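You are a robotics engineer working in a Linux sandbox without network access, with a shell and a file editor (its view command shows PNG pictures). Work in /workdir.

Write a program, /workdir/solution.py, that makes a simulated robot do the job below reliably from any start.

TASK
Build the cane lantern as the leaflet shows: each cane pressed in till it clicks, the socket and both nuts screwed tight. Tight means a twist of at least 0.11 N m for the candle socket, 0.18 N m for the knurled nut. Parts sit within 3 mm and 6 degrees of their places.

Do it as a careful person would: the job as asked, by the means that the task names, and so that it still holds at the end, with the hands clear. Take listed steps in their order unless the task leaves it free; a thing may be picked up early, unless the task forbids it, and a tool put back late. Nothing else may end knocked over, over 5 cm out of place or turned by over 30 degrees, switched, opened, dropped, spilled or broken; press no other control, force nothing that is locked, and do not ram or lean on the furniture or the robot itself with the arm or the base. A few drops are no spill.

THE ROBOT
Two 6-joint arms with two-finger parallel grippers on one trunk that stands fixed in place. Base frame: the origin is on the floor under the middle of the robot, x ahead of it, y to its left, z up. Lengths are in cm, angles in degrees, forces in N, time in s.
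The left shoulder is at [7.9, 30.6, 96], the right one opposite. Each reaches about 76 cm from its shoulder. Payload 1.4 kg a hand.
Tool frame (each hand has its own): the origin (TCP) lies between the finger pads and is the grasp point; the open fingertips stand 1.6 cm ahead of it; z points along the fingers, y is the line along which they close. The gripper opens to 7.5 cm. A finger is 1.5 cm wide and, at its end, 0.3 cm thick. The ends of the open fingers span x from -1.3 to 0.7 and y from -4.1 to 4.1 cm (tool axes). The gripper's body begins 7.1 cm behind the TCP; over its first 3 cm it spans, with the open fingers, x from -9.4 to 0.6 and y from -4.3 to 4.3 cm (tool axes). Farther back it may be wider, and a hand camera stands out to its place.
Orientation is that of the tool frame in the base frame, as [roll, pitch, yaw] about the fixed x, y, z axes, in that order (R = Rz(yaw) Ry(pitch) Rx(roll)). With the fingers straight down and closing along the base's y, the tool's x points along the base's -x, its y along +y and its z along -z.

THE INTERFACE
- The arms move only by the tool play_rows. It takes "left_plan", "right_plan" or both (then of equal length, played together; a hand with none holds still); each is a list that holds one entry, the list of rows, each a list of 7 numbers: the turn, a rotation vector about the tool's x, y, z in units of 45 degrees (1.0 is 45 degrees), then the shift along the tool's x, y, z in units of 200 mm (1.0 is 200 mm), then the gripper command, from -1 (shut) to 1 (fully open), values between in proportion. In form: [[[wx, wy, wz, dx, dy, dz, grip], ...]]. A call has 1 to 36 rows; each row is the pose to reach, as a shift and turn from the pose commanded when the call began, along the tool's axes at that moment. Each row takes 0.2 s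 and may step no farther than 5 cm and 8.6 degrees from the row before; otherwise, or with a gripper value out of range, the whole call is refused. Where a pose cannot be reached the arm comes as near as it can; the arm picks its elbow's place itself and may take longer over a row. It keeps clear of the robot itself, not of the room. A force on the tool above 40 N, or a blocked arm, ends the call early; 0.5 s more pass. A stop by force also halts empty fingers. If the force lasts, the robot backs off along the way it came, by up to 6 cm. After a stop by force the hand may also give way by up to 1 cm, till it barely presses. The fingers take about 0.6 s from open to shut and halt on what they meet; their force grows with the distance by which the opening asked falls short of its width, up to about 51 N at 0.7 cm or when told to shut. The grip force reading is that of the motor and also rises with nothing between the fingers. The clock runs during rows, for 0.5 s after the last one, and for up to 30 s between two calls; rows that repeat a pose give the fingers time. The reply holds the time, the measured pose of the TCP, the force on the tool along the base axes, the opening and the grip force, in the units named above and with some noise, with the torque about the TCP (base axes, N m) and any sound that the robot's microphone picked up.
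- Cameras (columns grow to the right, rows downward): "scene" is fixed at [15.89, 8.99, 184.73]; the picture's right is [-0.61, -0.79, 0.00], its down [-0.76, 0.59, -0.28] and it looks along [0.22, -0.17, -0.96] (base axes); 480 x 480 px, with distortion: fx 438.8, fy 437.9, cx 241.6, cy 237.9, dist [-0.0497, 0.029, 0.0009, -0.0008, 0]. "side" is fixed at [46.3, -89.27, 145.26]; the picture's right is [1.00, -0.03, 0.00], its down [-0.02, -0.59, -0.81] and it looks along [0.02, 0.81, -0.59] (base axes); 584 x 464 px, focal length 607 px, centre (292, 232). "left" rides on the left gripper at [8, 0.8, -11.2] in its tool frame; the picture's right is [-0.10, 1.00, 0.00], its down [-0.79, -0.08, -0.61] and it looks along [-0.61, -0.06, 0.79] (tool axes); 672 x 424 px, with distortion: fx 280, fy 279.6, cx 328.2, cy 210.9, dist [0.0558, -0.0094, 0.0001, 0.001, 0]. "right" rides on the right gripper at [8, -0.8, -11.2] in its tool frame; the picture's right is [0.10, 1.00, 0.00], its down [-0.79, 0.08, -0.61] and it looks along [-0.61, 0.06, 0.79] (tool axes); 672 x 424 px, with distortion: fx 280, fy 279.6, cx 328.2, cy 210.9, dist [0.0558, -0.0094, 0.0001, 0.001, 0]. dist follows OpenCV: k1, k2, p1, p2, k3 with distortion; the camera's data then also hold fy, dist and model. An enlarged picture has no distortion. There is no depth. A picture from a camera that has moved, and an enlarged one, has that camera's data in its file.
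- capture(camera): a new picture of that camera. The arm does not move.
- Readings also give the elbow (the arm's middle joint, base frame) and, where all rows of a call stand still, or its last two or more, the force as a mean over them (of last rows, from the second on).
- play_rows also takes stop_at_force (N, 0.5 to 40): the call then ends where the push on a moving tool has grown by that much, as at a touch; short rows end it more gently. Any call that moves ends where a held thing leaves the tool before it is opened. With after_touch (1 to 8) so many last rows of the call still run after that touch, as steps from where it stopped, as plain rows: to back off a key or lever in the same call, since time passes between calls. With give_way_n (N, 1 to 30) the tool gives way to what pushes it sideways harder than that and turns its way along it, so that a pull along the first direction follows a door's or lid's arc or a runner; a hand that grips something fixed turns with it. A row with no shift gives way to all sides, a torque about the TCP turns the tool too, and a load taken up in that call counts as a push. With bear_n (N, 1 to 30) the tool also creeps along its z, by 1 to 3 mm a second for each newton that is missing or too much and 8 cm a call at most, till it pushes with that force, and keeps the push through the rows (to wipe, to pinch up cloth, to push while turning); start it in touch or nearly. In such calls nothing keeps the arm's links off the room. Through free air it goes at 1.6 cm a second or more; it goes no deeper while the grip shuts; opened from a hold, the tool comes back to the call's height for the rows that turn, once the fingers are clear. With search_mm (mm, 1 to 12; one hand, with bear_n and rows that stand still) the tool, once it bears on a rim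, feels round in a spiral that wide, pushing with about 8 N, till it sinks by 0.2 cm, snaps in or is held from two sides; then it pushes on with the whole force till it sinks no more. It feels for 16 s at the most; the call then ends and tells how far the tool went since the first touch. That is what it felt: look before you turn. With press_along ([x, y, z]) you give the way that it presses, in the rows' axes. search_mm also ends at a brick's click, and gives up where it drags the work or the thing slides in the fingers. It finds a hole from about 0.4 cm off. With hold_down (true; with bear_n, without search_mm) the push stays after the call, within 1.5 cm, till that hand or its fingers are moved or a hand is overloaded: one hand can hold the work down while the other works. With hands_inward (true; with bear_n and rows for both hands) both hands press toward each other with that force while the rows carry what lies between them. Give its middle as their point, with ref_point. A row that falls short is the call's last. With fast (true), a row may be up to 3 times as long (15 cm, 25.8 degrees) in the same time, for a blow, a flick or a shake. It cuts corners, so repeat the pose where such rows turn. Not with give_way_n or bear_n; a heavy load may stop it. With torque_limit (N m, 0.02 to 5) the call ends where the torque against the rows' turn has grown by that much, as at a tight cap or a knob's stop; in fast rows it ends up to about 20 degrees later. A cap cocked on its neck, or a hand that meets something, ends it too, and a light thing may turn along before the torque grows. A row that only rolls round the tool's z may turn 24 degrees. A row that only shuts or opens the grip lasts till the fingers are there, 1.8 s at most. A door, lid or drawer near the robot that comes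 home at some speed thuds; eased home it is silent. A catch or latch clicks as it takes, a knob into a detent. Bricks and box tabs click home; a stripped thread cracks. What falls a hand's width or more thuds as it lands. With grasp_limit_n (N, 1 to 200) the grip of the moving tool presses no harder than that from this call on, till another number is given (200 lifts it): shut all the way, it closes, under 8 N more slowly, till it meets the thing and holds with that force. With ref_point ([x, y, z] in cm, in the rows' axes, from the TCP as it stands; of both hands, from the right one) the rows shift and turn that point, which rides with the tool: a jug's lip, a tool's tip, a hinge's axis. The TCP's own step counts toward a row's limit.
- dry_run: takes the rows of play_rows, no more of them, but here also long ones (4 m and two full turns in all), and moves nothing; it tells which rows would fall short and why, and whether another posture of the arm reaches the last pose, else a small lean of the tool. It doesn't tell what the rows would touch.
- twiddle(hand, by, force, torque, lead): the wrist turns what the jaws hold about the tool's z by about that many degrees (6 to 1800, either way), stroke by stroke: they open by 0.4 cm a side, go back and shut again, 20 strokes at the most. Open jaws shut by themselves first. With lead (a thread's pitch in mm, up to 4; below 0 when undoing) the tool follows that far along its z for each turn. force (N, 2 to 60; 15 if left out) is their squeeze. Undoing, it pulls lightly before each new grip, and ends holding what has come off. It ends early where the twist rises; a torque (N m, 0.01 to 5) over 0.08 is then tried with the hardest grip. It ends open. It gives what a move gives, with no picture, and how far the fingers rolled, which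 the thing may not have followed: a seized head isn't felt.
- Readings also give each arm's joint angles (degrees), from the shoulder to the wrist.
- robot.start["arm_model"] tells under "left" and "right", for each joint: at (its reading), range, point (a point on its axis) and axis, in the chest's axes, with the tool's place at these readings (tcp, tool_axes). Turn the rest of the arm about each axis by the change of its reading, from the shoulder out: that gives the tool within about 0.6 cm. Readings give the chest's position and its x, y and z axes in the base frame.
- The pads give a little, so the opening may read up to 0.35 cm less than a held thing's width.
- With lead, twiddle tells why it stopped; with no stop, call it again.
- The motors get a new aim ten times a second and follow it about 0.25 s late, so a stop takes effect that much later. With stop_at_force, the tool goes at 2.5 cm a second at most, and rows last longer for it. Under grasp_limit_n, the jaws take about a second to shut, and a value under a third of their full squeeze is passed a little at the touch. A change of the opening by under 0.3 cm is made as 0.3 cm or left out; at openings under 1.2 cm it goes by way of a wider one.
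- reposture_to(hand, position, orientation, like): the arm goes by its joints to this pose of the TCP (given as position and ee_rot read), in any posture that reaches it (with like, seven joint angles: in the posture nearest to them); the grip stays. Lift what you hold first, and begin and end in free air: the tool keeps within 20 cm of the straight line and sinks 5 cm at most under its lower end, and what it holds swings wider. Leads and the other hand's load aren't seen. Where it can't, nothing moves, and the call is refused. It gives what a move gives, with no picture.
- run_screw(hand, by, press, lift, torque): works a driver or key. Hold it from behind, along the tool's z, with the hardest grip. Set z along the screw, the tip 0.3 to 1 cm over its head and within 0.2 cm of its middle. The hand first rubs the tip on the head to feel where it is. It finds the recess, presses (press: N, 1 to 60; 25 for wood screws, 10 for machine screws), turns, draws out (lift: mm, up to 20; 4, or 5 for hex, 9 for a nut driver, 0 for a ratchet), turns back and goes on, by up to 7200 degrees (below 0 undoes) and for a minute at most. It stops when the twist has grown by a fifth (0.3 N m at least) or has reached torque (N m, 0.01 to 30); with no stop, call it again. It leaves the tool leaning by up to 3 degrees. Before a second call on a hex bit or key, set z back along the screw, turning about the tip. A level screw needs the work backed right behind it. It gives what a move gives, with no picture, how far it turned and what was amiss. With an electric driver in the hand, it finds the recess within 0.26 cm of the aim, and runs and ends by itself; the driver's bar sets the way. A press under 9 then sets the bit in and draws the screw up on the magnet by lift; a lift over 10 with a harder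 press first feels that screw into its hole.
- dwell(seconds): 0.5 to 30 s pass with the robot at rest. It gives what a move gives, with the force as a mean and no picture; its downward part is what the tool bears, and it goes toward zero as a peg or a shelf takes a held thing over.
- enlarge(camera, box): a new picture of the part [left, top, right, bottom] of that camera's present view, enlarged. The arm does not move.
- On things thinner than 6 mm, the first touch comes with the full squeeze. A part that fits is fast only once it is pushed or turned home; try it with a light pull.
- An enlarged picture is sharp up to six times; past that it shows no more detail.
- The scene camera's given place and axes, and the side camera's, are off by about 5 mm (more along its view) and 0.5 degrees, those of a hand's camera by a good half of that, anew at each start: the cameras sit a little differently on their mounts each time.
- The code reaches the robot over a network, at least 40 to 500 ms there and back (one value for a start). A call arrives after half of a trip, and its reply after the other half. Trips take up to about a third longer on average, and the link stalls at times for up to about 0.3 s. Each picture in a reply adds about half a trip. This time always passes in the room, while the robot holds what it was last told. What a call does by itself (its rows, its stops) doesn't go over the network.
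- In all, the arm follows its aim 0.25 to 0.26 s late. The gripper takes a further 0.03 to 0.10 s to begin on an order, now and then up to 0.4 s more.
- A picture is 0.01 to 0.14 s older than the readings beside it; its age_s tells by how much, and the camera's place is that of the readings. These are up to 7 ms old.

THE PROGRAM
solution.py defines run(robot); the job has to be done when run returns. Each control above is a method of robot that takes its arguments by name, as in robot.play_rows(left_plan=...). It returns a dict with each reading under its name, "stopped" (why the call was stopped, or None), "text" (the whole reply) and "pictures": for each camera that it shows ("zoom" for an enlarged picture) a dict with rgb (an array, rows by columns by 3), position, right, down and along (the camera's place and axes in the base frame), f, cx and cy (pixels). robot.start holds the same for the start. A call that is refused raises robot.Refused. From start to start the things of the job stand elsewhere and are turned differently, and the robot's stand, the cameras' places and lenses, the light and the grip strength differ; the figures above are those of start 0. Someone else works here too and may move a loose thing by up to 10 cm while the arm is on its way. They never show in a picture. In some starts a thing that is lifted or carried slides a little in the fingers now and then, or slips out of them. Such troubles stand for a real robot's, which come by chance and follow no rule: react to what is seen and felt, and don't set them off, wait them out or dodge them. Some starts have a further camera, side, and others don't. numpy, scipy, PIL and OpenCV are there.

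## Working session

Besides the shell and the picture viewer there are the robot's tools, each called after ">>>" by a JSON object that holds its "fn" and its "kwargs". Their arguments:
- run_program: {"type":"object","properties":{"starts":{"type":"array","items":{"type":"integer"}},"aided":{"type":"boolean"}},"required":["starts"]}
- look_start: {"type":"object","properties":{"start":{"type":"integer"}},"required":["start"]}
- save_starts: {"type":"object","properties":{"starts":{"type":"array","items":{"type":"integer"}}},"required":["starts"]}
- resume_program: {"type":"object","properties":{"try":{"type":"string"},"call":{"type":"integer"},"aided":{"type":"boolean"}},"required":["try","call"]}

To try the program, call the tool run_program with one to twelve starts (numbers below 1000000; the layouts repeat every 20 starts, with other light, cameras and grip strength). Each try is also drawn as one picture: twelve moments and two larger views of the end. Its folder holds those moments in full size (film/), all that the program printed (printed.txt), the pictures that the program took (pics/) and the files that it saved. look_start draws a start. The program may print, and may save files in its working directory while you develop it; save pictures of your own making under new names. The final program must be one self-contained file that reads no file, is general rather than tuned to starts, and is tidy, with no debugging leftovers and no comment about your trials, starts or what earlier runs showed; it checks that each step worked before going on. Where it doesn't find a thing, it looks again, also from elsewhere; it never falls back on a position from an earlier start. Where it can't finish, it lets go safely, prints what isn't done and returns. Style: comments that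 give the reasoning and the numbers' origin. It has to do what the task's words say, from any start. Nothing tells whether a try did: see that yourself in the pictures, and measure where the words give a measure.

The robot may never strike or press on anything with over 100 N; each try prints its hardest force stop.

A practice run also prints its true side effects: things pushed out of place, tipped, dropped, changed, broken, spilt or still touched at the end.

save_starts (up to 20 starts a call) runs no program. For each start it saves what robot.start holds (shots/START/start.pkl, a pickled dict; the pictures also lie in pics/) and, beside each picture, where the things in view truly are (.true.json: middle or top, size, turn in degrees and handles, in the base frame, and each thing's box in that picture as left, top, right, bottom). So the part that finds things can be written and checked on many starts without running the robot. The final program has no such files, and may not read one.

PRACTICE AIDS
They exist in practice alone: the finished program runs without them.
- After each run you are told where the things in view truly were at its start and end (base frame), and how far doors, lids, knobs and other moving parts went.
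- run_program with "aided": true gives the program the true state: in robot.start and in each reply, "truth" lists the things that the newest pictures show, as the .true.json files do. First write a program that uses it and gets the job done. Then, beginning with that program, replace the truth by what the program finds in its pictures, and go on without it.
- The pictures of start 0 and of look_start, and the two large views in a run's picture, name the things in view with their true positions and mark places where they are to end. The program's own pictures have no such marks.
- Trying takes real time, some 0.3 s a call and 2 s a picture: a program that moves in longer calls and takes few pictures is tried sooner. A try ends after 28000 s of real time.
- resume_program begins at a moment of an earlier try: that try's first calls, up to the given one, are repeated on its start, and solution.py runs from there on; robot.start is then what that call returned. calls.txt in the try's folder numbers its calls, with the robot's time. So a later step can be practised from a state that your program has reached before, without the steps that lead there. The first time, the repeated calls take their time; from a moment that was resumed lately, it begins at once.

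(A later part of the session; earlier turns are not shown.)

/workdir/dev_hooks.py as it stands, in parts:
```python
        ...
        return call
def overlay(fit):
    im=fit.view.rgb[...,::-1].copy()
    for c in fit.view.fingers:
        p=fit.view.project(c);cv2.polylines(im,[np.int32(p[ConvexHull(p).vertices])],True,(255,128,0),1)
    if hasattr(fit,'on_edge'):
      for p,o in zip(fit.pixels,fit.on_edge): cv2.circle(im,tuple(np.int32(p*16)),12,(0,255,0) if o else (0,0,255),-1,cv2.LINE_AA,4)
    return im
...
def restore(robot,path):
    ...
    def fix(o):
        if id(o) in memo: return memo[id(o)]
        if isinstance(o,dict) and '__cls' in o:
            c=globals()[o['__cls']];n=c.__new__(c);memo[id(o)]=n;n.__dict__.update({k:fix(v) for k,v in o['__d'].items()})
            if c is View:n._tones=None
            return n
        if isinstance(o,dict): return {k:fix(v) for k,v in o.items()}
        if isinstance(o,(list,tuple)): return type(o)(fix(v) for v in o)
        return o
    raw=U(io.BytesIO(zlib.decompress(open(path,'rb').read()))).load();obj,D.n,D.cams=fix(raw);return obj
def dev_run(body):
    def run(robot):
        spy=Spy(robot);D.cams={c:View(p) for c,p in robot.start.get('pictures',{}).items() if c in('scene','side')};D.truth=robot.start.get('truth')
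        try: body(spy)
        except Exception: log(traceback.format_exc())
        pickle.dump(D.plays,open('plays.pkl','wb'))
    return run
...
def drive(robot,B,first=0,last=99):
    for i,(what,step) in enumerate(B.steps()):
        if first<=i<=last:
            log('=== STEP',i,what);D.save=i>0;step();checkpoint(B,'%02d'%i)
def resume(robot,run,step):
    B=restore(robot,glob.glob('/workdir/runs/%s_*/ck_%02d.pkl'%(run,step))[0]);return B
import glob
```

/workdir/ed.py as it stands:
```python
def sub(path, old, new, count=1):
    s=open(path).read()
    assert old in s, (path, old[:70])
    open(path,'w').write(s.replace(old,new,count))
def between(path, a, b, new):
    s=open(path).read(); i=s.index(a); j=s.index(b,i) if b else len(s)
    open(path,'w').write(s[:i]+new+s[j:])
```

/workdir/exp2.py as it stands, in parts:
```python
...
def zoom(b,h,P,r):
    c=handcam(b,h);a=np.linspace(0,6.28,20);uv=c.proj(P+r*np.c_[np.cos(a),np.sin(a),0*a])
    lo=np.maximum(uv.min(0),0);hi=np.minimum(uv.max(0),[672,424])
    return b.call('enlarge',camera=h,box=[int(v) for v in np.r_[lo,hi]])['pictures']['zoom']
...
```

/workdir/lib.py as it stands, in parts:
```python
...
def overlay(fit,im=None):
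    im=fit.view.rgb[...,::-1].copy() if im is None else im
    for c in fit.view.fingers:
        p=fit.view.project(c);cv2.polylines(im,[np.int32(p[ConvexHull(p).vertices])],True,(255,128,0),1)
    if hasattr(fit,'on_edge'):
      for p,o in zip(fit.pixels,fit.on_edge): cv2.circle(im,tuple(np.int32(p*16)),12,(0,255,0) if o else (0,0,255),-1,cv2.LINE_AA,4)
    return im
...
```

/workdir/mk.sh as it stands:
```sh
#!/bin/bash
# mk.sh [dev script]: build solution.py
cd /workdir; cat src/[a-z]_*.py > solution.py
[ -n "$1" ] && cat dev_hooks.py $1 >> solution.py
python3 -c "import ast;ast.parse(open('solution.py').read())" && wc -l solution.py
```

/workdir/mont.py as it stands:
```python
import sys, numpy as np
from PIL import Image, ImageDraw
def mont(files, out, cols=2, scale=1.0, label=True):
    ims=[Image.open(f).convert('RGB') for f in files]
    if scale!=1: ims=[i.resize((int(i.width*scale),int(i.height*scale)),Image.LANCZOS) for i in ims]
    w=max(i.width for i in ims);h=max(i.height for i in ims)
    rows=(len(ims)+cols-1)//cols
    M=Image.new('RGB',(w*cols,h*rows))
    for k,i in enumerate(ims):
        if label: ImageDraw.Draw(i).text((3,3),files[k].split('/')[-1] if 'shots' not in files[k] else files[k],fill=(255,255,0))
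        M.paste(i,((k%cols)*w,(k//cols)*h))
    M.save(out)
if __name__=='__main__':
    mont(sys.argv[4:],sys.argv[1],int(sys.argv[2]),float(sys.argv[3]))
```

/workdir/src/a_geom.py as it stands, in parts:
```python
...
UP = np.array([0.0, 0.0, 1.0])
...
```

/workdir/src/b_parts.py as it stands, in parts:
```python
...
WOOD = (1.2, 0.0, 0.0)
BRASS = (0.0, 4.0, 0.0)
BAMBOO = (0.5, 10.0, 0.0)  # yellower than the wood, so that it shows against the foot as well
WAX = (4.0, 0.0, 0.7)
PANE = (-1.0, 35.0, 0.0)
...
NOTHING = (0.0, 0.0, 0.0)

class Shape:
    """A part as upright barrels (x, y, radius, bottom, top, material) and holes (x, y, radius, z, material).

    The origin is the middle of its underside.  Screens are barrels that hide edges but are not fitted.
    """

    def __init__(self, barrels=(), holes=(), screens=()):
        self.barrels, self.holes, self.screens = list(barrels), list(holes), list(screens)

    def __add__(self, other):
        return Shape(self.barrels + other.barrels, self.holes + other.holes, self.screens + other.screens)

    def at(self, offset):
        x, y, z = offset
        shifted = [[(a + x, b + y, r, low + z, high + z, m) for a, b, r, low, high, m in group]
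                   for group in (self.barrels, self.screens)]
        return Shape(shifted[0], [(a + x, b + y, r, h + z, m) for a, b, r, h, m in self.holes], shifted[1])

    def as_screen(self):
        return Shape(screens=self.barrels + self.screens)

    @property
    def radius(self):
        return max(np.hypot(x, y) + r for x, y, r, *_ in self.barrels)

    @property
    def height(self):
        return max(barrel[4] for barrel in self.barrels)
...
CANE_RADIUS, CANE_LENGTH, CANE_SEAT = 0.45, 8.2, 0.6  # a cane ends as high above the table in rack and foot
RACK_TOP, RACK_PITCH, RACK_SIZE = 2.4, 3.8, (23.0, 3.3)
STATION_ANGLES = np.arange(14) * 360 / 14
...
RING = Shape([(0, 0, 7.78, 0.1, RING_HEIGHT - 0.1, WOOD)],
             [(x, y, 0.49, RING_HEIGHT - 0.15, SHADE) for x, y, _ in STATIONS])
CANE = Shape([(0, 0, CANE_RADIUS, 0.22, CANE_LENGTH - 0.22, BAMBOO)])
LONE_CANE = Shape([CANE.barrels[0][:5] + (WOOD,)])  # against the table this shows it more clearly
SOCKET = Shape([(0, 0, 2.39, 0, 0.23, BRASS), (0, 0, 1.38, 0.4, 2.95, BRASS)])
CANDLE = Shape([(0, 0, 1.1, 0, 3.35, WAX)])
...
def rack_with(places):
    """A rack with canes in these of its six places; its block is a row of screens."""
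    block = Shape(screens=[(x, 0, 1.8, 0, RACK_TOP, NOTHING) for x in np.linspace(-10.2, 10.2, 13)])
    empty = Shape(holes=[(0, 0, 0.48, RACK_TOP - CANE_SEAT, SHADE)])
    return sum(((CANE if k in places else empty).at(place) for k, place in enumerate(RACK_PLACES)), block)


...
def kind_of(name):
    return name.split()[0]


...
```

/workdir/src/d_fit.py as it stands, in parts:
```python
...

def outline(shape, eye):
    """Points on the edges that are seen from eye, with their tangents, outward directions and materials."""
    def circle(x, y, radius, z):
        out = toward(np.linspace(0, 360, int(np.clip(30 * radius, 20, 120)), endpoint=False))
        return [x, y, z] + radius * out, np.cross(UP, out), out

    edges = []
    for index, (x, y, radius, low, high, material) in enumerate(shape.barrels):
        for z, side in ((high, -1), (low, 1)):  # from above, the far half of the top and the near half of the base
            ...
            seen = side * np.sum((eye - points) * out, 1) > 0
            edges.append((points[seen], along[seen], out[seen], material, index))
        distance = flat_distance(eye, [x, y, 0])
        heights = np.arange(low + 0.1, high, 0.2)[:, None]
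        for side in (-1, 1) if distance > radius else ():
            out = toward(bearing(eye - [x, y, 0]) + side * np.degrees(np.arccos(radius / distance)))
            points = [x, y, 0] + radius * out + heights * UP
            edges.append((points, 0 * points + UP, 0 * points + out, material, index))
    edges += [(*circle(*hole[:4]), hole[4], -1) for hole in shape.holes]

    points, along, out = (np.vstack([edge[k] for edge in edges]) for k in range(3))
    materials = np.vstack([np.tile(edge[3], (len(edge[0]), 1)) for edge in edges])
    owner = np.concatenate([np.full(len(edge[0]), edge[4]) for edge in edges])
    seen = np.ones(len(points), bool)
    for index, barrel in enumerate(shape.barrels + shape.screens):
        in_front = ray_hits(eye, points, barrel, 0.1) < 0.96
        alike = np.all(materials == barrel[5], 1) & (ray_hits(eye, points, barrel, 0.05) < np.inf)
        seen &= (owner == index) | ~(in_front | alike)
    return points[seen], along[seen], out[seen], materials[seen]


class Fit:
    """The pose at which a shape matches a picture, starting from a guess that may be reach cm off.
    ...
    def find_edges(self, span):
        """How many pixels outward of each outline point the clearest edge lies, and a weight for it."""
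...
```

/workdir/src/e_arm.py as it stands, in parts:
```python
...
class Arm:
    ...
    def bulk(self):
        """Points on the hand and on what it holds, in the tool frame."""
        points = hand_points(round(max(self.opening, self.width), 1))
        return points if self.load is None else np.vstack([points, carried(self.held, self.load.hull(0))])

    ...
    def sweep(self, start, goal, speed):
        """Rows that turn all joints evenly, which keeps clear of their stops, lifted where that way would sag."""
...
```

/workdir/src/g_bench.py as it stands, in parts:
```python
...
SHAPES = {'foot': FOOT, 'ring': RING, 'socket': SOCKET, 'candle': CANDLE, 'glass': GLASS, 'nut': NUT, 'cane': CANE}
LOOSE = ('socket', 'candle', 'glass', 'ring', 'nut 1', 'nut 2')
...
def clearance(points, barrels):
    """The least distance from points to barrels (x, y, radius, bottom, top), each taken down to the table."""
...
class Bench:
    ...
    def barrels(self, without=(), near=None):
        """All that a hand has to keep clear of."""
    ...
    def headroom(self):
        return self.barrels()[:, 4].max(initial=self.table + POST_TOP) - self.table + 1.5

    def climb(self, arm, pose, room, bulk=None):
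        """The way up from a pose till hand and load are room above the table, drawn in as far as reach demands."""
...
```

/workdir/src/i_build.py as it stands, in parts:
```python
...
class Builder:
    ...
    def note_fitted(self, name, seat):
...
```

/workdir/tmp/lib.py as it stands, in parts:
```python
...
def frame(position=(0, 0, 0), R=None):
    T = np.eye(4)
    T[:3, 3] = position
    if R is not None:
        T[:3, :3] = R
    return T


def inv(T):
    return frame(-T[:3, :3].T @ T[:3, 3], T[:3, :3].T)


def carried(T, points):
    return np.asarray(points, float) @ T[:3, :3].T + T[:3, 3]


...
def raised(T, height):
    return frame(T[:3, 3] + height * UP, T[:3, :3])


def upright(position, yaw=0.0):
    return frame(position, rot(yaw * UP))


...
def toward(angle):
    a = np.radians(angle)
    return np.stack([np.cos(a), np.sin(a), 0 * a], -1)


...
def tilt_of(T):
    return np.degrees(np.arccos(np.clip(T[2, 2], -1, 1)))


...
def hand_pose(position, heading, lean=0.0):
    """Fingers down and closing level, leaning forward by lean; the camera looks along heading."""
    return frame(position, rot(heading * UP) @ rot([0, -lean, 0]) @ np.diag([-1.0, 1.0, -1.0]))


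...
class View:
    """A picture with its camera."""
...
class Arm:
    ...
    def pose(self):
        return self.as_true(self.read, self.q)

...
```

```bash
cd /workdir && grep -E "STEP|look_in_hand|lower_into|approach|heard|Error|Setback|Lost|stopped" runs/026_start0/log.txt | cut -c1-170 | tail -40; tail -22 runs/026_start0/log.txt | cut -c1-200
```

```text
[541 0s] === STEP 13 a cane
[541 0s] approach> left cane 8 [40.2  22.73 82.77] heading -38 lean 10
[552 987s] lower_into> left cane 8 [44.26  0.5  82.77] heading 9 lean 10
[557 997s]   look_in_hand cane 8 sup 1.00 [41.05 -5.83 77.42] yaw 46.7 tilt 1.8 pinch [ 0.25 -0.03  1.52] mid -0.01 TRUE [40.0, -5.4] z[77.5, 85.8] yaw -43.0 tilt 1
[570 1014s]   lower_into height -0.12
[572 1018s]    play_rows {'heard': 'snap'}
[575 1024s] === STEP 14 a cane
[575 1024s] approach> left cane 9 [44.97 22.5  82.77] heading -53 lean 10
[585 1040s] lower_into> left cane 9 [45.66  2.57 82.77] heading 24 lean 10
[590 1052s]   look_in_hand cane 9 sup 1.00 [40.   -6.59 77.48] yaw 76.9 tilt 1.0 pinch [ 0.23 -0.01  1.97] mid -0.01 TRUE [39.0, -6.2] z[77.4, 85.6] yaw -14.0 tilt 1
[606 1074s]   lower_into height 0.02
[609 1079s]    play_rows {'heard': 'snap'}
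[612 1085s] === STEP 15 a cane
[612 1085s] approach> left cane 10 [48.5  22.63 82.69] heading -68 lean 0
[622 1103s] lower_into> left cane 10 [46.23  5.43 82.69] heading 47 lean 0
[627 1114s]   look_in_hand cane 10 sup 1.00 [46.12 11.45 80.75] yaw 114.3 tilt 0.4 pinch [-0.13 -0.    1.56] mid -0.01 TRUE [45.0, 11.7] z[80.9, 89.1] yaw 26.0 tilt 0
[639 1128s]   lower_into height 0.13
[641 1132s]    play_rows {'heard': 'snap'}
[644 1138s] === STEP 16 a cane
[644 1138s] approach> left cane 11 [52.13 22.74 82.77] heading -31 lean 10
[654 1155s] lower_into> left cane 11 [45.21  8.05 82.77] heading -58 lean 10
[658 1162s]   look_in_hand cane 11 sup 1.00 [48.05  8.28 81.06] yaw -27.9 tilt 1.5 pinch [ 0.13 -0.01  1.62] mid -0.01 TRUE [46.9, 8.7] z[81.1, 89.3] yaw -117.0 tilt 1
[671 1179s]   lower_into height 0.11
[673 1183s]    play_rows {'heard': 'snap'}
[676 1188s] === STEP 17 a cane
[676 1188s] approach> left cane 12 [55.87 22.77 82.8 ] heading -38 lean 20
[686 1204s] lower_into> left cane 12 [43.22 10.05 82.8 ] heading -28 lean 20
[691 1214s]   look_in_hand cane 12 sup 1.00 [49.64  3.91 81.2 ] yaw 9.0 tilt 0.9 pinch [ 0.3  -0.01  1.85] mid -0.01 TRUE [48.6, 4.4] z[81.2, 89.4] yaw -79.0 tilt 0
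[706 1233s]   lower_into height 0.15
[709 1239s]    play_rows {'heard': 'snap'}
[712 1245s] === STEP 18 a cane
[712 1245s] approach> left cane 13 [59.49 22.45 82.8 ] heading -0 lean 20
    log('=== STEP',i,what);D.save=i>0;step();checkpoint(B,'%02d'%i)
    hands.approach(arm, name, rack, plan.take)
  File "solution.py", line 1240, in approach
    raise Lost('the %s is not where it was' % name)
<run_path>.Lost: the left rack is not where it was
    log('=== STEP',i,what);D.save=i>0;step();checkpoint(B,'%02d'%i)
                                      ~~~~^^
  File "solution.py", line 1640, in <lambda>
    *[('a cane', lambda side=side: self.fit_cane(side)) for side in ('right', 'left') for _ in range(6)],
                                   ~~~~~~~~~~~~~^^^^^^
  File "solution.py", line 1583, in fit_cane
    hands.approach(arm, name, rack, plan.take)
    ~~~~~~~~~~~~~~^^^^^^^^^^^^^^^^^^^^^^^^^^^^
  File "solution.py", line 1726, in g
    r=f(*a,**k)
  File "solution.py", line 1240, in approach
    bench.spot(arm, marker, 1.5)
    ~~~~~~~~~~^^^^^^^^^^^^^^^^^^
  File "solution.py", line 1726, in g
    r=f(*a,**k)
  File "solution.py", line 1038, in spot
    self.poses[name] = self.best_fit(arm, name, view, guess, ON_TABLE, reach, 0.55).pose
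                       ~~~~~~~~~~~~~^^^^^^^^^^^^^^^^^^^^^^^^^^^^^^^^^^^^^^^^^^^^^^^
  File "solution.py", line 1052, in best_fit
    raise Lost('the %s is not where it was' % name)
<run_path>.Lost: the left rack is not where it was
```

```bash
cd /workdir && grep -B1 "spot left rack" runs/026_start0/log.txt | cut -c1-130 | grep -v "^--"; grep -A2 "STEP 18" runs/026_start0/log.txt | cut -c1-150; R=runs/026_start0; python3 mont.py tmp/m.jpg 2 0.8 $R/f071[45]_*.jpg $(grep -B1 "spot left rack" $R/log.txt | grep -o "f0[0-9_]*.jpg" | sed -n '1p;3p;5p' | sed "s|^|$R/|")
```

```text
[545 976s]    fit f0545_1.jpg r9.9 sup 0.65 n 445 step [ 0.94 -0.28 -0.29  0.08 -0.06 -0.16]
[545 976s]   spot left rack [50.77 22.34 73.7 ] yaw -0.2 tilt 0.1 
[578 1030s]    fit f0578_11.jpg r9.9 sup 0.67 n 416 step [-0.38  0.26 -0.14 -0.04  0.   -0.56]
[578 1030s]   spot left rack [50.4  22.6  73.85] yaw -0.7 tilt 0.0 
[615 1093s]    fit f0615_21.jpg r9.9 sup 0.83 n 322 step [-0.02  0.08 -0.16 -0.02 -0.01 -0.18]
[615 1093s]   spot left rack [50.38 22.68 73.83] yaw -0.9 tilt 0.0 
[647 1145s]    fit f0647_27.jpg r9.9 sup 0.66 n 193 step [ 0.06 -0.05 -0.3  -0.01  0.    0.13]
[647 1145s]   spot left rack [50.44 22.63 73.69] yaw -0.8 tilt 0.0 
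[679 1194s]    fit f0679_45.jpg r9.9 sup 0.83 n 163 step [-0.1  -0.17 -0.26  0.07 -0.03  0.67]
[679 1194s]   spot left rack [50.33 22.46 73.73] yaw -0.1 tilt 0.1 
[712 1245s] === STEP 18 a cane
[712 1245s] approach> left cane 13 [59.49 22.45 82.8 ] heading -0 lean 20
[715 1251s]    fit f0715_63.jpg r9.9 sup 0.41 n 78 step [-1.22 -0.65  0.03 -0.05 -0.   -0.43]
```

View /workdir/tmp/m.jpg

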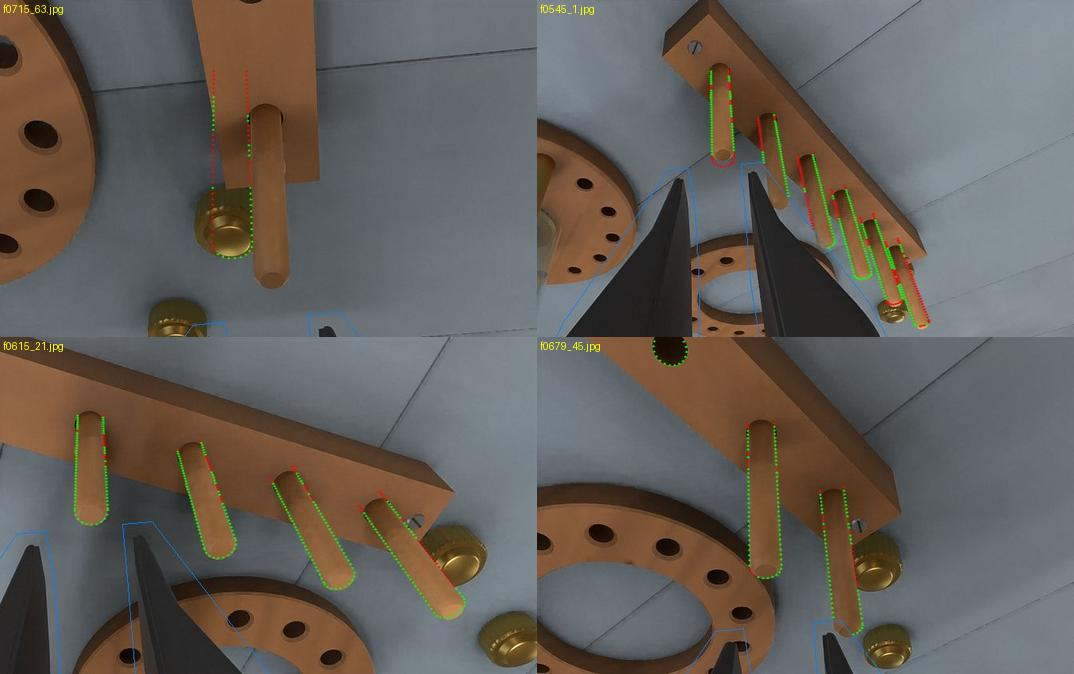

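```bash
cd /workdir && python3 - <<'EOF'
from ed import *
between('src/b_parts.py','class Shape:','    def as_screen','''class Shape:
    """A part as upright barrels (x, y, radius, bottom, top, material) and holes (x, y, radius, z, material).

    The origin is the middle of its underside.  Screens are barrels that hide edges but are not fitted.  A rack
    also has a wooden block (length, width, height).
    """

    def __init__(self, barrels=(), holes=(), screens=(), block=None):
        self.barrels, self.holes, self.screens, self.block = list(barrels), list(holes), list(screens), block

    def __add__(self, other):
        return Shape(self.barrels + other.barrels, self.holes + other.holes, self.screens + other.screens, self.block)

    def at(self, offset):
        x, y, z = offset
        shifted = [[(a + x, b + y, r, low + z, high + z, m) for a, b, r, low, high, m in group]
                   for group in (self.barrels, self.screens)]
        return Shape(shifted[0], [(a + x, b + y, r, h + z, m) for a, b, r, h, m in self.holes], shifted[1])

''')
sub('src/b_parts.py',"LONE_CANE = Shape([CANE.barrels[0][:5] + (WOOD,)])  # against the table this shows it more clearly\n","")
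sub('src/b_parts.py',"CANE_LENGTH - 0.22, BAMBOO)])","CANE_LENGTH - 0.22, WOOD)])")
sub('src/b_parts.py',"BAMBOO = (0.5, 10.0, 0.0)  # yellower than the wood, so that it shows against the foot as well\n","")
sub('src/b_parts.py','''    """A rack with canes in these of its six places; its block is a row of screens."""
    block = Shape(screens=[(x, 0, 1.8, 0, RACK_TOP, NOTHING) for x in np.linspace(-10.2, 10.2, 13)])
''','''    """A rack with canes in these of its six places.  For what it hides, its block is a row of screens."""
    block = Shape(screens=[(x, 0, 1.8, 0, RACK_TOP, WOOD) for x in np.linspace(-10.2, 10.2, 13)], block=(*RACK_SIZE, RACK_TOP))
''')
sub('src/i_build.py',"LONE_CANE","CANE")
sub('src/d_fit.py','''    edges += [(*circle(*hole[:4]), hole[4], -1) for hole in shape.holes]
''','''    edges += [(*circle(*hole[:4]), hole[4], -1) for hole in shape.holes]
    if shape.block:
        edges += [(*edge, WOOD, -1) for edge in block_outline(np.array(shape.block) / 2, eye)]
''')
sub('src/d_fit.py',"alike = np.all(materials == barrel[5], 1) &","alike = (owner >= 0) & np.all(materials == barrel[5], 1) &")
sub('src/d_fit.py','''def outline(shape, eye):''','''def block_outline(half, eye):
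    """The edges of a block, of these half sizes, that lie between a face that eye sees and one that it does not."""
    middle, axes = half[2] * UP, np.eye(3)
    for axis, first, second in product(range(3), (-1, 1), (-1, 1)):
        faces = np.array([first * axes[axis - 1], second * axes[axis - 2]])
        facing = faces @ (eye - middle) > np.abs(faces) @ half
        if facing[0] != facing[1]:
            points = middle + faces.sum(0) * half + np.arange(0.2 - half[axis], half[axis], 0.25)[:, None] * axes[axis]
            yield points, 0 * points + axes[axis], 0 * points + faces.sum(0)


def outline(shape, eye):''')
EOF
ls runs/026_start0/pics | head -8; ls runs/026_start0/pics | wc -l; cat runs/026_start0/pics/$(ls runs/026_start0/pics | grep json | head -1); grep -n enlarge runs/026_start0/calls.txt | tail -30 | cut -d' ' -f1 | cut -d: -f2 | tr '\n' ' '
```

```text
600_zoom.json
600_zoom.png
610_zoom.json
610_zoom.png
613_zoom.json
613_zoom.png
616_zoom.json
616_zoom.png
52
{"position": [31.91, 29.51, 96.47], "right": [0.6559, 0.7547, -0.0149], "down": [0.5438, -0.4588, 0.7027], "along": [0.5235, -0.469, -0.7113], "f": 548.0, "cx": 229.4, "cy": 275.9, "age_s": 0.032}520 523 526 529 545 554 557 560 563 578 587 590 593 596 615 624 627 629 632 647 656 658 660 663 679 688 691 694 697 715 
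```

```bash
cd /workdir && cat > t26.py <<'EOF'
from lib import *
from scipy.optimize import minimize
def pics(run,first):
    calls=[int(l.split()[0]) for l in open('runs/%s/calls.txt'%run) if 'enlarge' in l and int(l.split()[0])>first]
    files=sorted(glob.glob('runs/%s/pics/*zoom.png'%run),key=lambda f:int(f.split('/')[-1].split('_')[0]))
    assert len(calls)==len(files),(len(calls),len(files))
    return dict(zip(calls,files))
def view(f):
    p=json.load(open(f[:-3]+'json'));p['rgb']=cv2.imread(f)[...,::-1].copy();return View(p)
if __name__=='__main__':
  P=pics('026_start0',541);V=[]
  for i,c in enumerate((545,578,615,647,679)):
    v=view(P[c]);g=upright([49.5,23,74]);sh=rack_with(range(i,6))
    f=Fit(v,sh,g,[2,2,2,5,5,5],3);f=Fit(v,sh,f.pose,[2,2,2,5,5,5],.5);V.append((v,f.pose,i));print(c,f.support,f.count,f.pose[:3,3],tilt_of(f.pose))
    cv2.imwrite('tmp/r%d.jpg'%i,overlay(f))
  def score(x):
    tot=0
    for v,T,i in V:
        sh=rack_with(range(i,6));sh.block=tuple(x);f=Fit(v,sh,T,[2,2,2,5,5,5],.3);o,w=f.find_edges(.2);tot+=np.sum(w*np.minimum((o/f.scale)**2,.01))/w.sum()
    return np.sqrt(tot/len(V))
  x=np.array([23,3.3,2.4])
  for _ in range(2):
    for k,r in ((1,np.arange(2.8,3.6,.05)),(2,np.arange(2.1,2.7,.05)),(0,np.arange(22,24.5,.1))):
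        s=[score(np.where(np.arange(3)==k,a,x)) for a in r];x[k]=r[np.argmin(s)];print(x,min(s))
EOF
python3 t26.py; python3 mont.py tmp/m.jpg 2 0.8 tmp/r[0134].jpg
```

```text
545 0.7725856697819314 321 [48.74 22.83 73.05] 2.5923784584548337
578 0.6903409090909091 352 [48.41 22.81 73.49] 3.1124534923511926
615 0.7568627450980392 255 [48.42 22.85 73.85] 2.772274588453753
647 0.5668789808917197 157 [48.98 22.68 73.8 ] 0.8750782863920071
679 0.6931818181818182 176 [48.81 22.21 73.78] 1.669087355084735
[23.   3.1  2.4] 0.03492219433032297
[23.   3.1  2.3] 0.034517702128236266
[22.1  3.1  2.3] 0.03163773353876028
[22.1   3.15  2.3 ] 0.031451723631259844
[22.1   3.15  2.25] 0.03126711098249039
[22.4   3.15  2.25] 0.031212754623974243
```

View /workdir/tmp/m.jpg

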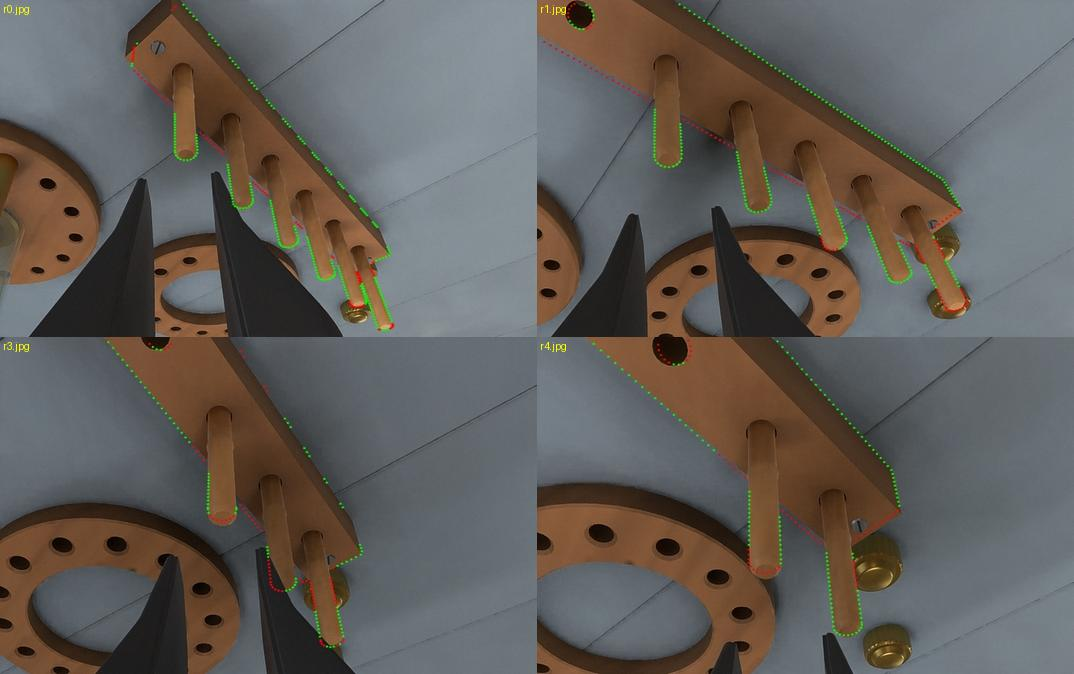

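```bash
cd /workdir && cat > t27.py <<'EOF'
from t26 import *
V=[]
for run,first,cs,g in (('026_start0',541,(545,578,615,647,679,715),[49.0,23,74]),('025_start0',283,(354,385,416,447,478,511),[49.0,-39,74])):
  P=pics(run,first)
  for i,c in enumerate(cs):
    v=view(P[c]);sh=rack_with(range(i,6));sh.block=(22.6,3.0,2.2)
    f=Fit(v,sh,upright(g),[2,2,1,3,3,3],3);f=Fit(v,sh,f.pose,[2,2,2,3,3,3],.5);V.append([v,f.pose,i]);print(c,'%.2f'%f.support,end='; ')
def score(x,show=False):
    global RACK_TOP
    tot=0;sup=[]
    for n,e in enumerate(V):
        v,T,i=e
        sh=rack_with(range(i,6));sh.block=tuple(x);sh.holes=[(a,b,r,x[2]-.05,m) for a,b,r,z,m in sh.holes]
        f=Fit(v,sh,T,[2,2,2,3,3,3],.5);o,w=f.find_edges(.35);tot+=np.sum(w*np.minimum((o/f.scale)**2,.02))/w.sum();sup.append(f.support)
        if show: cv2.imwrite('tmp/r%d.jpg'%n,overlay(f));e[1]=f.pose
    if show: print(np.array(sup))
    return np.sqrt(tot/len(V))
x=np.array([22.6,3.0,2.2])
for _ in range(2):
    score(x,True)
    for k,r in ((2,np.arange(1.9,2.55,.1)),(1,np.arange(2.8,3.5,.1)),(0,np.arange(22,23.7,.2))):
        s=[score(np.where(np.arange(3)==k,a,x)) for a in r];x[k]=r[np.argmin(s)];print(x,np.array(s)*100)
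score(x,True)
EOF
python3 t27.py; python3 mont.py tmp/m.jpg 3 0.6 tmp/r[0135679].jpg tmp/r1[01].jpg
```

```text
545 0.86; 578 0.77; 615 0.85; 647 0.70; 679 0.79; 715 0.82; 354 0.49; 385 0.44; 416 0.58; 447 0.81; 478 1.00; 511 1.00; [0.86 0.8  0.85 0.7  0.82 0.87 0.49 0.44 0.58 0.81 1.   1.  ]
[22.6  3.   2.5] [4.36 4.39 4.43 4.51 4.49 4.32 4.32]
[22.6  3.   2.5] [4.78 4.48 4.32 4.48 5.17 5.59 5.56 5.96]
[23.6  3.   2.5] [4.26 4.36 4.35 4.32 4.3  4.27 4.16 3.96 3.7 ]
[0.92 0.86 0.94 0.76 0.87 0.86 0.52 0.44 0.59 0.83 1.   1.  ]
[23.6  3.   2.5] [4.79 4.73 4.6  4.44 4.1  3.82 3.66]
[23.6  3.   2.5] [4.45 3.9  3.66 3.86 4.89 5.34 5.71 5.89]
[23.6  3.   2.5] [4.24 4.33 4.35 4.36 4.32 4.27 4.05 3.82 3.66]
[0.92 0.86 0.94 0.76 0.87 0.86 0.52 0.44 0.57 0.83 1.   1.  ]
```

View /workdir/tmp/m.jpg

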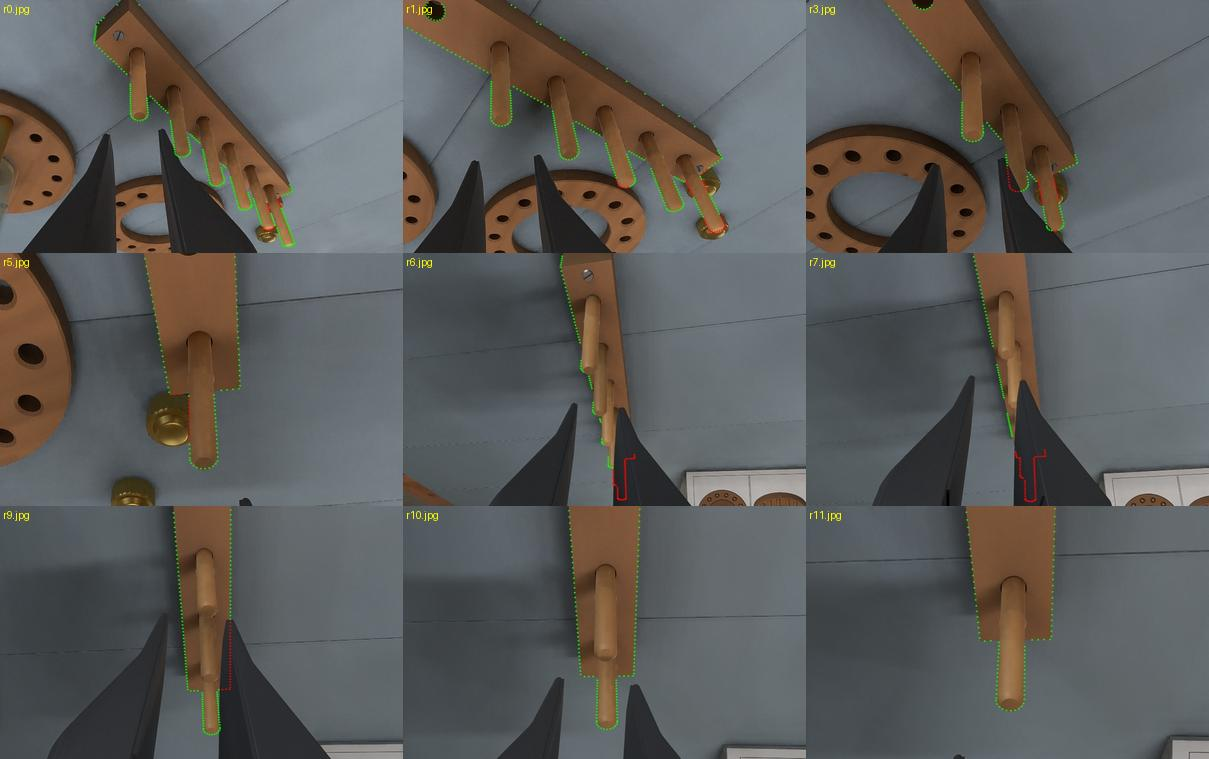

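```bash
cd /workdir && sed -i 's/(x, 0, 1.8, 0, RACK_TOP, WOOD) for x in np.linspace(-10.2, 10.2, 13)/(x, 0, 1.6, 0, RACK_TOP, WOOD) for x in np.linspace(-10.6, 10.6, 15)/' src/b_parts.py && sed -i 's/x=np.array(\[22.6,3.0,2.2\])/x=np.array([23.8,3.0,2.6])/; s/sh.block=(22.6,3.0,2.2)/sh.block=(23.8,3.0,2.6)/; s/np.arange(1.9,2.55,.1)/np.arange(2.3,2.95,.1)/; s/np.arange(22,23.7,.2)/np.arange(23.4,24.5,.2)/; s/np.arange(2.8,3.5,.1)/np.arange(2.9,3.15,.05)/; s/for _ in range(2):/for _ in range(1):/' t27.py && python3 t27.py
```

```text
545 0.92; 578 0.86; 615 0.94; 647 0.81; 679 0.86; 715 0.86; 354 0.57; 385 0.49; 416 0.60; 447 0.83; 478 1.00; 511 1.00; [0.92 0.87 0.94 0.8  0.89 0.86 0.57 0.49 0.58 0.83 1.   1.  ]
[23.8  3.   2.5] [4.16 3.71 3.45 3.48 3.76 4.22 4.73]
[23.8  3.   2.5] [4.06 3.7  3.45 3.46 3.7 ]
[23.8  3.   2.5] [3.63 3.48 3.45 3.51 3.64 3.89]
[0.93 0.88 0.95 0.81 0.89 0.86 0.56 0.48 0.59 0.82 1.   1.  ]
```

```bash
cd /workdir && python3 - <<'EOF'
from ed import *
sub('src/b_parts.py',"2.4, 3.8, (23.0, 3.3)","2.55, 3.8, (23.8, 3.0)")
sub('dev_hooks.py',"            if c is View:n._tones=None\n","            if c is View:n._tones=None\n            if c is Shape and not hasattr(n,'block'): n.block=None\n")
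sub('dev_hooks.py',"[0]);return B","""[0])
    for s in B.racked: B.bench.shapes[s+' rack']=rack_with(B.racked[s])
    for n in LOOSE: B.bench.shapes[n]=SHAPES[kind_of(n)]
    for n,s in list(B.fitted.items()): B.note_fitted(n,s)
    return B""")
EOF
cat > x12.py <<'EOF'
@dev_run
def run(robot):
    B=resume(robot,'026',17)
    drive(robot,B,18)
EOF
./mk.sh x12.py; grep CHECKPOINT runs/026_start0/log.txt | tail -1
```

```text
1771 solution.py
[712 1245s] CHECKPOINT 17 call 712
```

>>> {"fn": "resume_program", "kwargs": {"try": "026_start0", "call": 712, "aided": true}}

```text
start 0: the program ran to its end; ended at 1325 s after 49 calls; force stops 0; side effects: lantern foot on the floor; lantern socket on the floor; lantern glass on the floor; lantern cane0 on the floor; lantern cane1 on the floor; lantern cane2 on the floor; picture: runs/027_start0/film.png
truly, at the start (base frame, cm): lantern foot middle [51.2, -14.7, 79.0], turned 93.0 degrees; short candle middle [34.9, -6.6, 75.9], turned 107.0 degrees; lantern glass middle [35.3, -20.3, 77.8], turned 59.0 degrees; lantern ring middle [50.6, 6.3, 74.7], turned -74.0 degrees; candle socket middle [61.5, -27.8, 75.5], turned -55.0 degrees; lantern cane middle [39.5, 23.0, 78.7], turned -90.0 degrees; lantern cane middle [43.3, 23.0, 78.7], turned -90.0 degrees; lantern cane middle [47.1, 23.0, 78.7], turned -90.0 degrees; lantern cane middle [50.9, 23.0, 78.7], turned -90.0 degrees; lantern cane middle [54.7, 23.0, 78.7], turned -90.0 degrees; lantern cane middle [58.5, 23.0, 78.7], turned -90.0 degrees; lantern cane middle [39.5, -39.0, 78.7], turned -90.0 degrees; lantern cane middle [43.3, -39.0, 78.7], turned -90.0 degrees; lantern cane middle [47.1, -39.0, 78.7], turned -90.0 degrees; lantern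 cane middle [50.9, -39.0, 78.7], turned -90.0 degrees; lantern cane middle [54.7, -39.0, 78.7], turned -90.0 degrees
truly, at the end (base frame, cm): lantern foot middle [41.9, 7.7, 5.4], turned 160.0 degrees; short candle middle [44.6, 7.5, 9.5], turned 35.0 degrees; lantern glass middle [43.1, 7.4, 6.8], turned -166.0 degrees; lantern ring middle [35.9, 6.9, 86.3], turned -96.0 degrees; candle socket middle [41.9, 7.7, 3.7], turned 95.0 degrees; lantern cane middle [28.1, 30.6, 1.0], turned 120.0 degrees; lantern cane middle [45.2, 12.9, 5.1], turned 83.0 degrees; lantern cane middle [42.7, 13.9, 5.0], turned -66.0 degrees; lantern cane middle [39.9, 13.6, 4.8], turned -22.0 degrees; lantern cane middle [37.6, 12.2, 4.8], turned -42.0 degrees; lantern cane middle [38.5, 2.5, 5.1], turned 48.0 degrees; lantern cane middle [46.2, 3.3, 5.4], turned 119.0 degrees; lantern cane middle [41.1, 1.6, 5.2], turned 0.0 degrees; lantern cane middle [43.8, 1.8, 5.3], turned 30.0 degrees; knurled nut middle [70.1, 17.9, 74.9], turned -96.0 degrees; knurled nut middle [64.2, 21.1, 74.9], turned 77.0 degrees
```

```bash
cd /workdir && awk '/STEP 18/,0' runs/027_start0/log.txt | grep -v "^  " | cut -c1-190 | tail -62
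```

```text
[712 0s] === STEP 18 a cane
[712 0s] approach> left cane 13 [59.49 22.45 82.8 ] heading -0 lean 20
[715 1251s]    fit f0715_1.jpg r9.9 sup 0.85 n 92 step [-0.05  0.23 -0.09  0.2   0.04 -0.7 ]
[715 1251s]   spot left rack [50.29 22.7  73.9 ] yaw -0.8 tilt 0.2 
[717 1254s]   steer z 84.01 miss [-0.11 -0.05  0.16  0.08 -0.04  0.1 ]
[718 1255s]   steer z 83.01 miss [ 0.   -0.07  0.19  0.08 -0.14  0.1 ]
[719 1256s]   steer z 82.41 miss [ 0.02  0.01  0.04  0.09 -0.14  0.2 ]
[720 1258s]   steer z 82.01 miss [-0.04 -0.02  0.03  0.18  0.05  0.13]
[721 1259s]   grip (0, 200) width 0.75
[722 1261s] lower_into> left cane 13 [40.66 11.12 82.8 ] heading -5 lean 20
[724 1266s]    fit f0724_2.jpg r7.8 sup 0.92 n 501 step [-0.04 -0.07  0.   -0.04 -0.06 -0.43]
[724 1266s]   spot foot [40.18  4.94 73.99] yaw 107.0 tilt 0.1 TRUE [39.0, 5.1] z[74.0, 84.0] yaw 108.0 tilt 0
[726 1269s]    fit f0726_3.jpg r0.5 sup 1.00 n 71 step [ 0.    0.01  0.1   0.08  0.37 -0.06]
[726 1269s]    fit f0726_4.jpg r0.5 sup 1.00 n 74 step [-0.01 -0.    0.65  0.18 -1.04 -0.13]
[726 1269s]   look_in_hand cane 13 sup 1.00 [35.14 17.01 76.89] yaw -4.8 tilt 0.5 pinch [ 0.32 -0.    2.09] mid -0.00 TRUE [33.9, 17.1] z[76.8, 85.0] yaw -94.0 tilt 0
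[729 1275s]    fit f0729_5.jpg r7.8 sup 0.91 n 478 step [ 0.01  0.08  0.   -0.04 -0.05  0.02]
[729 1275s]   spot foot [40.1   4.93 73.99] yaw 107.0 tilt 0.1 TRUE [39.0, 5.1] z[74.0, 84.0] yaw 108.0 tilt 0
[730 1276s]   steer z 76.90 miss [-0.06 -0.11 -0.02 -0.1   0.07 -0.21]
[731 1277s]   steer z 76.60 miss [-0.09 -0.08  0.04 -0.1   0.07 -0.1 ]
[732 1277s]    fit f0732_6.jpg r7.8 sup 0.91 n 461 step [-0.   -0.01  0.03 -0.02 -0.04  0.09]
[732 1277s]   spot foot [40.11  4.93 74.02] yaw 107.1 tilt 0.0 TRUE [39.0, 5.1] z[74.0, 84.0] yaw 108.0 tilt 0
[733 1279s]   steer z 76.17 miss [-0.06 -0.07 -0.    0.01  0.05 -0.07]
[734 1280s]   steer z 76.17 miss [-0.03 -0.04 -0.08  0.01  0.05 -0.07]
[735 1281s]   steer z 75.87 miss [-0.02 -0.04  0.11 -0.09 -0.05 -0.1 ]
[736 1282s]   steer z 75.56 miss [-0.02  0.05  0.11  0.01 -0.05 -0.07]
[737 1283s]   steer z 75.25 miss [-0.03  0.05  0.08  0.01 -0.05 -0.07]
[738 1284s]   steer z 74.94 miss [-0.04  0.02 -0.03 -0.01 -0.04  0.23]
[739 1285s]   steer z 74.63 miss [-0.02  0.01  0.24 -0.01 -0.04  0.23]
[740 1286s]   steer z 74.32 miss [-0.   -0.01  0.54 -0.11 -0.13  0.2 ]
[741 1288s]   press 3 z 74.77 miss [-0.04  0.03  0.1   0.01  0.05  0.03] F [-0.9, 1.8, 4.5]
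[742 1290s]   press 5 z 74.76 miss [-0.03  0.05  0.09 -0.   -0.05  0.03] F [-2.1, 0.9, 6.0]
[742 1290s]   lower_into height 0.23
[743 1292s]   press 9 z 74.62 miss [-0.06  0.09  0.19  0.09 -0.06  0.07] F [-0.7, 0.7, 11.1]
[744 1294s]    play_rows {'heard': 'snap'}
[744 1294s]   press 13 z 74.62 miss [-0.13  0.11  0.1   0.21  0.14 -0.  ] F [0.5, 0.7, 12.8]
[745 1296s]   steer z 74.62 miss [ 0.01 -0.06  0.15 -0.11 -0.13  0.1 ]
[746 1298s]   grip (2.2,) width 2.16
[747 1299s] CHECKPOINT 18 call 747
[747 1299s] === STEP 19 the ring
[749 1302s]    fit f0749_7.jpg r7.8 sup 1.00 n 412 step [ 0.08  0.43 -0.09  0.24  0.14  0.25]
[749 1302s]   spot ring [59.37  9.48 73.9 ] yaw 2.7 tilt 0.3 TRUE [58.2, 9.7] z[74.0, 75.4] yaw -74.0 tilt 0
[749 1302s] approach> left ring [60.12 15.64 76.  ] heading -10 lean 20
[752 1310s]    fit f0752_8.jpg r7.8 sup 1.00 n 376 step [ 0.28 -0.47 -0.26  0.24  0.26 -0.2 ]
[752 1310s]   spot ring [59.67  9.02 73.73] yaw 2.5 tilt 0.4 TRUE [58.2, 9.7] z[74.0, 75.4] yaw -74.0 tilt 0
[754 1313s]   steer z 76.88 miss [ 0.11  0.08  0.08 -0.08 -0.06  0.31]
[755 1314s]   steer z 75.88 miss [ 0.18 -0.01  0.33 -0.16 -0.67  0.11]
[756 1316s]   steer z 75.28 miss [ 0.08 -0.02 -0.04  0.07  0.22  0.04]
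[757 1317s]   steer z 74.88 miss [-0.08  0.01  0.04  0.09  0.31  0.04]
[758 1318s]   grip (0, 200) width 3.21
[759 1320s] lower_into> left ring [43.33 10.24 83.6 ] heading -34 lean 20
[760 1325s]    play_rows {'heard': 'pop, thud, thud'}
[761 1325s]    fit f0761_9.jpg r7.8 sup 0.02 n 135 step [-2.52 -0.18  0.12  0.   -0.02  0.2 ]
[761 1325s]    fit f0761_10.jpg r7.8 sup 0.03 n 127 step [-2.54 -0.59  0.05  0.   -0.    0.81]
[761 1325s]    fit f0761_11.jpg r7.8 sup 0.06 n 134 step [-2.54  0.18  0.11  0.01 -0.01  0.71]
[761 1325s]    fit f0761_12.jpg r7.8 sup 0.03 n 116 step [-2.42 -0.99  0.03  0.01  0.    0.15]
[761 1325s]    fit f0761_13.jpg r7.8 sup 0.02 n 133 step [-0.56 -1.07 -0.    0.    0.    0.74]
[761 1325s] Traceback (most recent call last):
<run_path>.Lost: the foot is not where it was
```

View /workdir/runs/027_start0/film.png

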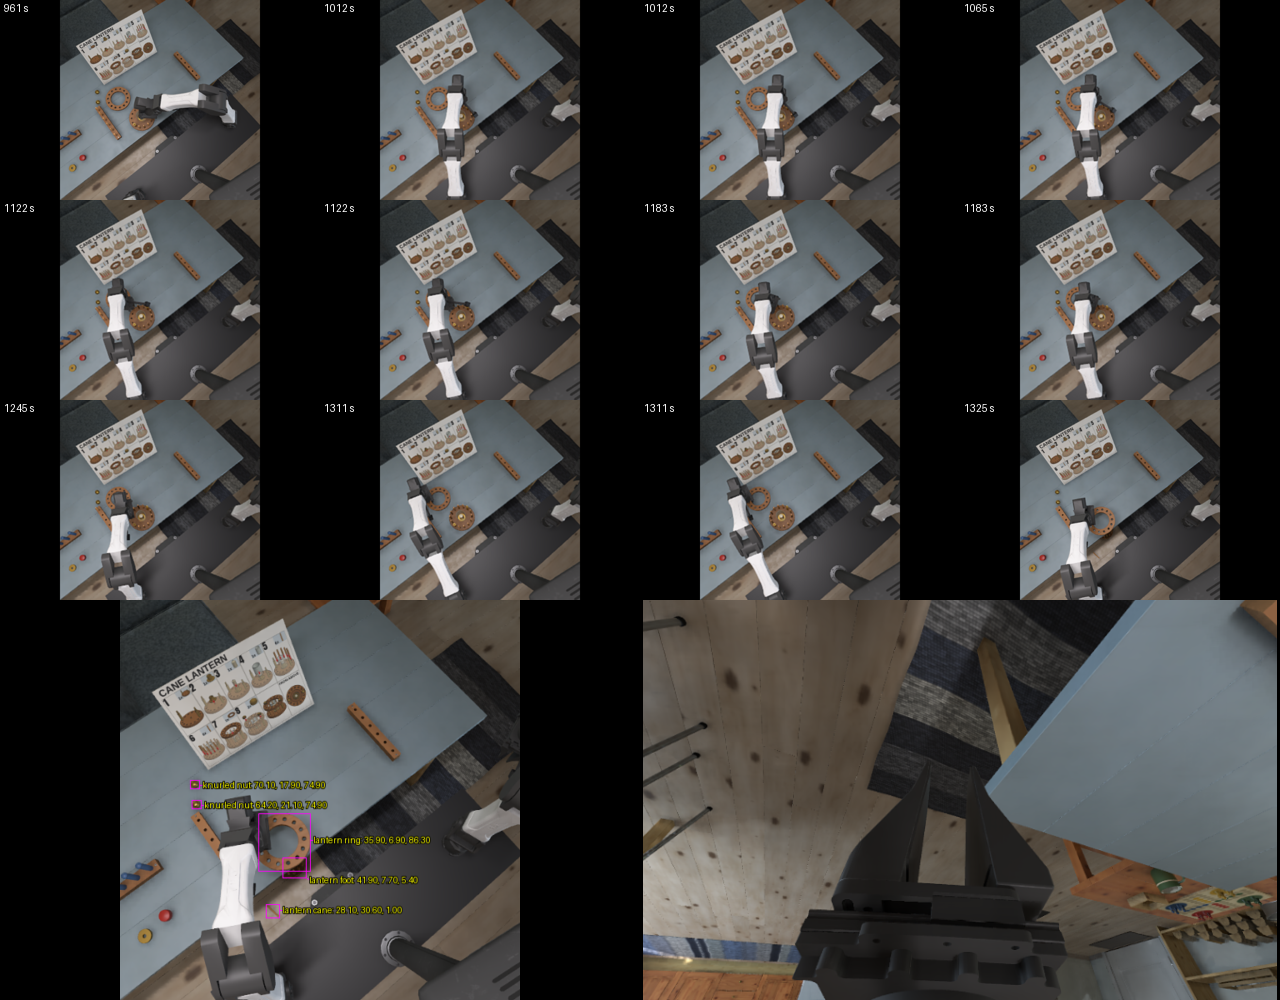

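```bash
cd /workdir && cat > t28.py <<'EOF'
from lib import *
exec(open('dev_hooks.py').read().split("def overlay")[0]); s=open('dev_hooks.py').read(); exec(s[s.index("CLS="):s.index("def dev_run")])
B=restore(None,'runs/027_start0/ck_18.pkl');b=B.bench;arm=B.arms[1]
ring=upright([59.67,9.02,73.9],2.5);hand=hand_pose([60.4,15.2,76.0],-10,20)
arm.name,arm.load,arm.held='ring',RING,inv(hand)@ring;del b.poses['ring'];arm.opening=0;arm.width=3.2
start=raised(hand,2.5);goal=hand_pose([43.33,10.24,83.6],-34,20);goal=b.climb(arm,goal,b.headroom())[-1];goal=frame(goal[:3,3]-3*toward(-34),goal[:3,:3])
dense=carried(arm.held,np.vstack([7.8*toward(np.arange(0,360,3))]))
for room in np.arange(1.5,b.headroom(),1.5):
    up,down=b.climb(arm,start,room),b.climb(arm,goal,room)[::-1];way=up[-1:]+arm.sweep(up[-1],down[0],10)
    print(room,'as checked %.2f'%min(clearance(carried(T,arm.bulk()),b.barrels()) for T in way),'dense rim %.2f'%min(clearance(carried(T,dense),b.barrels()) for T in way))
EOF
python3 t28.py
```

```text
1.5 as checked 0.02 dense rim -0.60
3.0 as checked 0.04 dense rim -0.39
4.5 as checked 0.26 dense rim -0.20
6.0 as checked 1.14 dense rim 0.36
7.5 as checked 1.42 dense rim 1.23
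9.0 as checked 1.77 dense rim 1.49
10.5 as checked 1.86 dense rim 1.49
```

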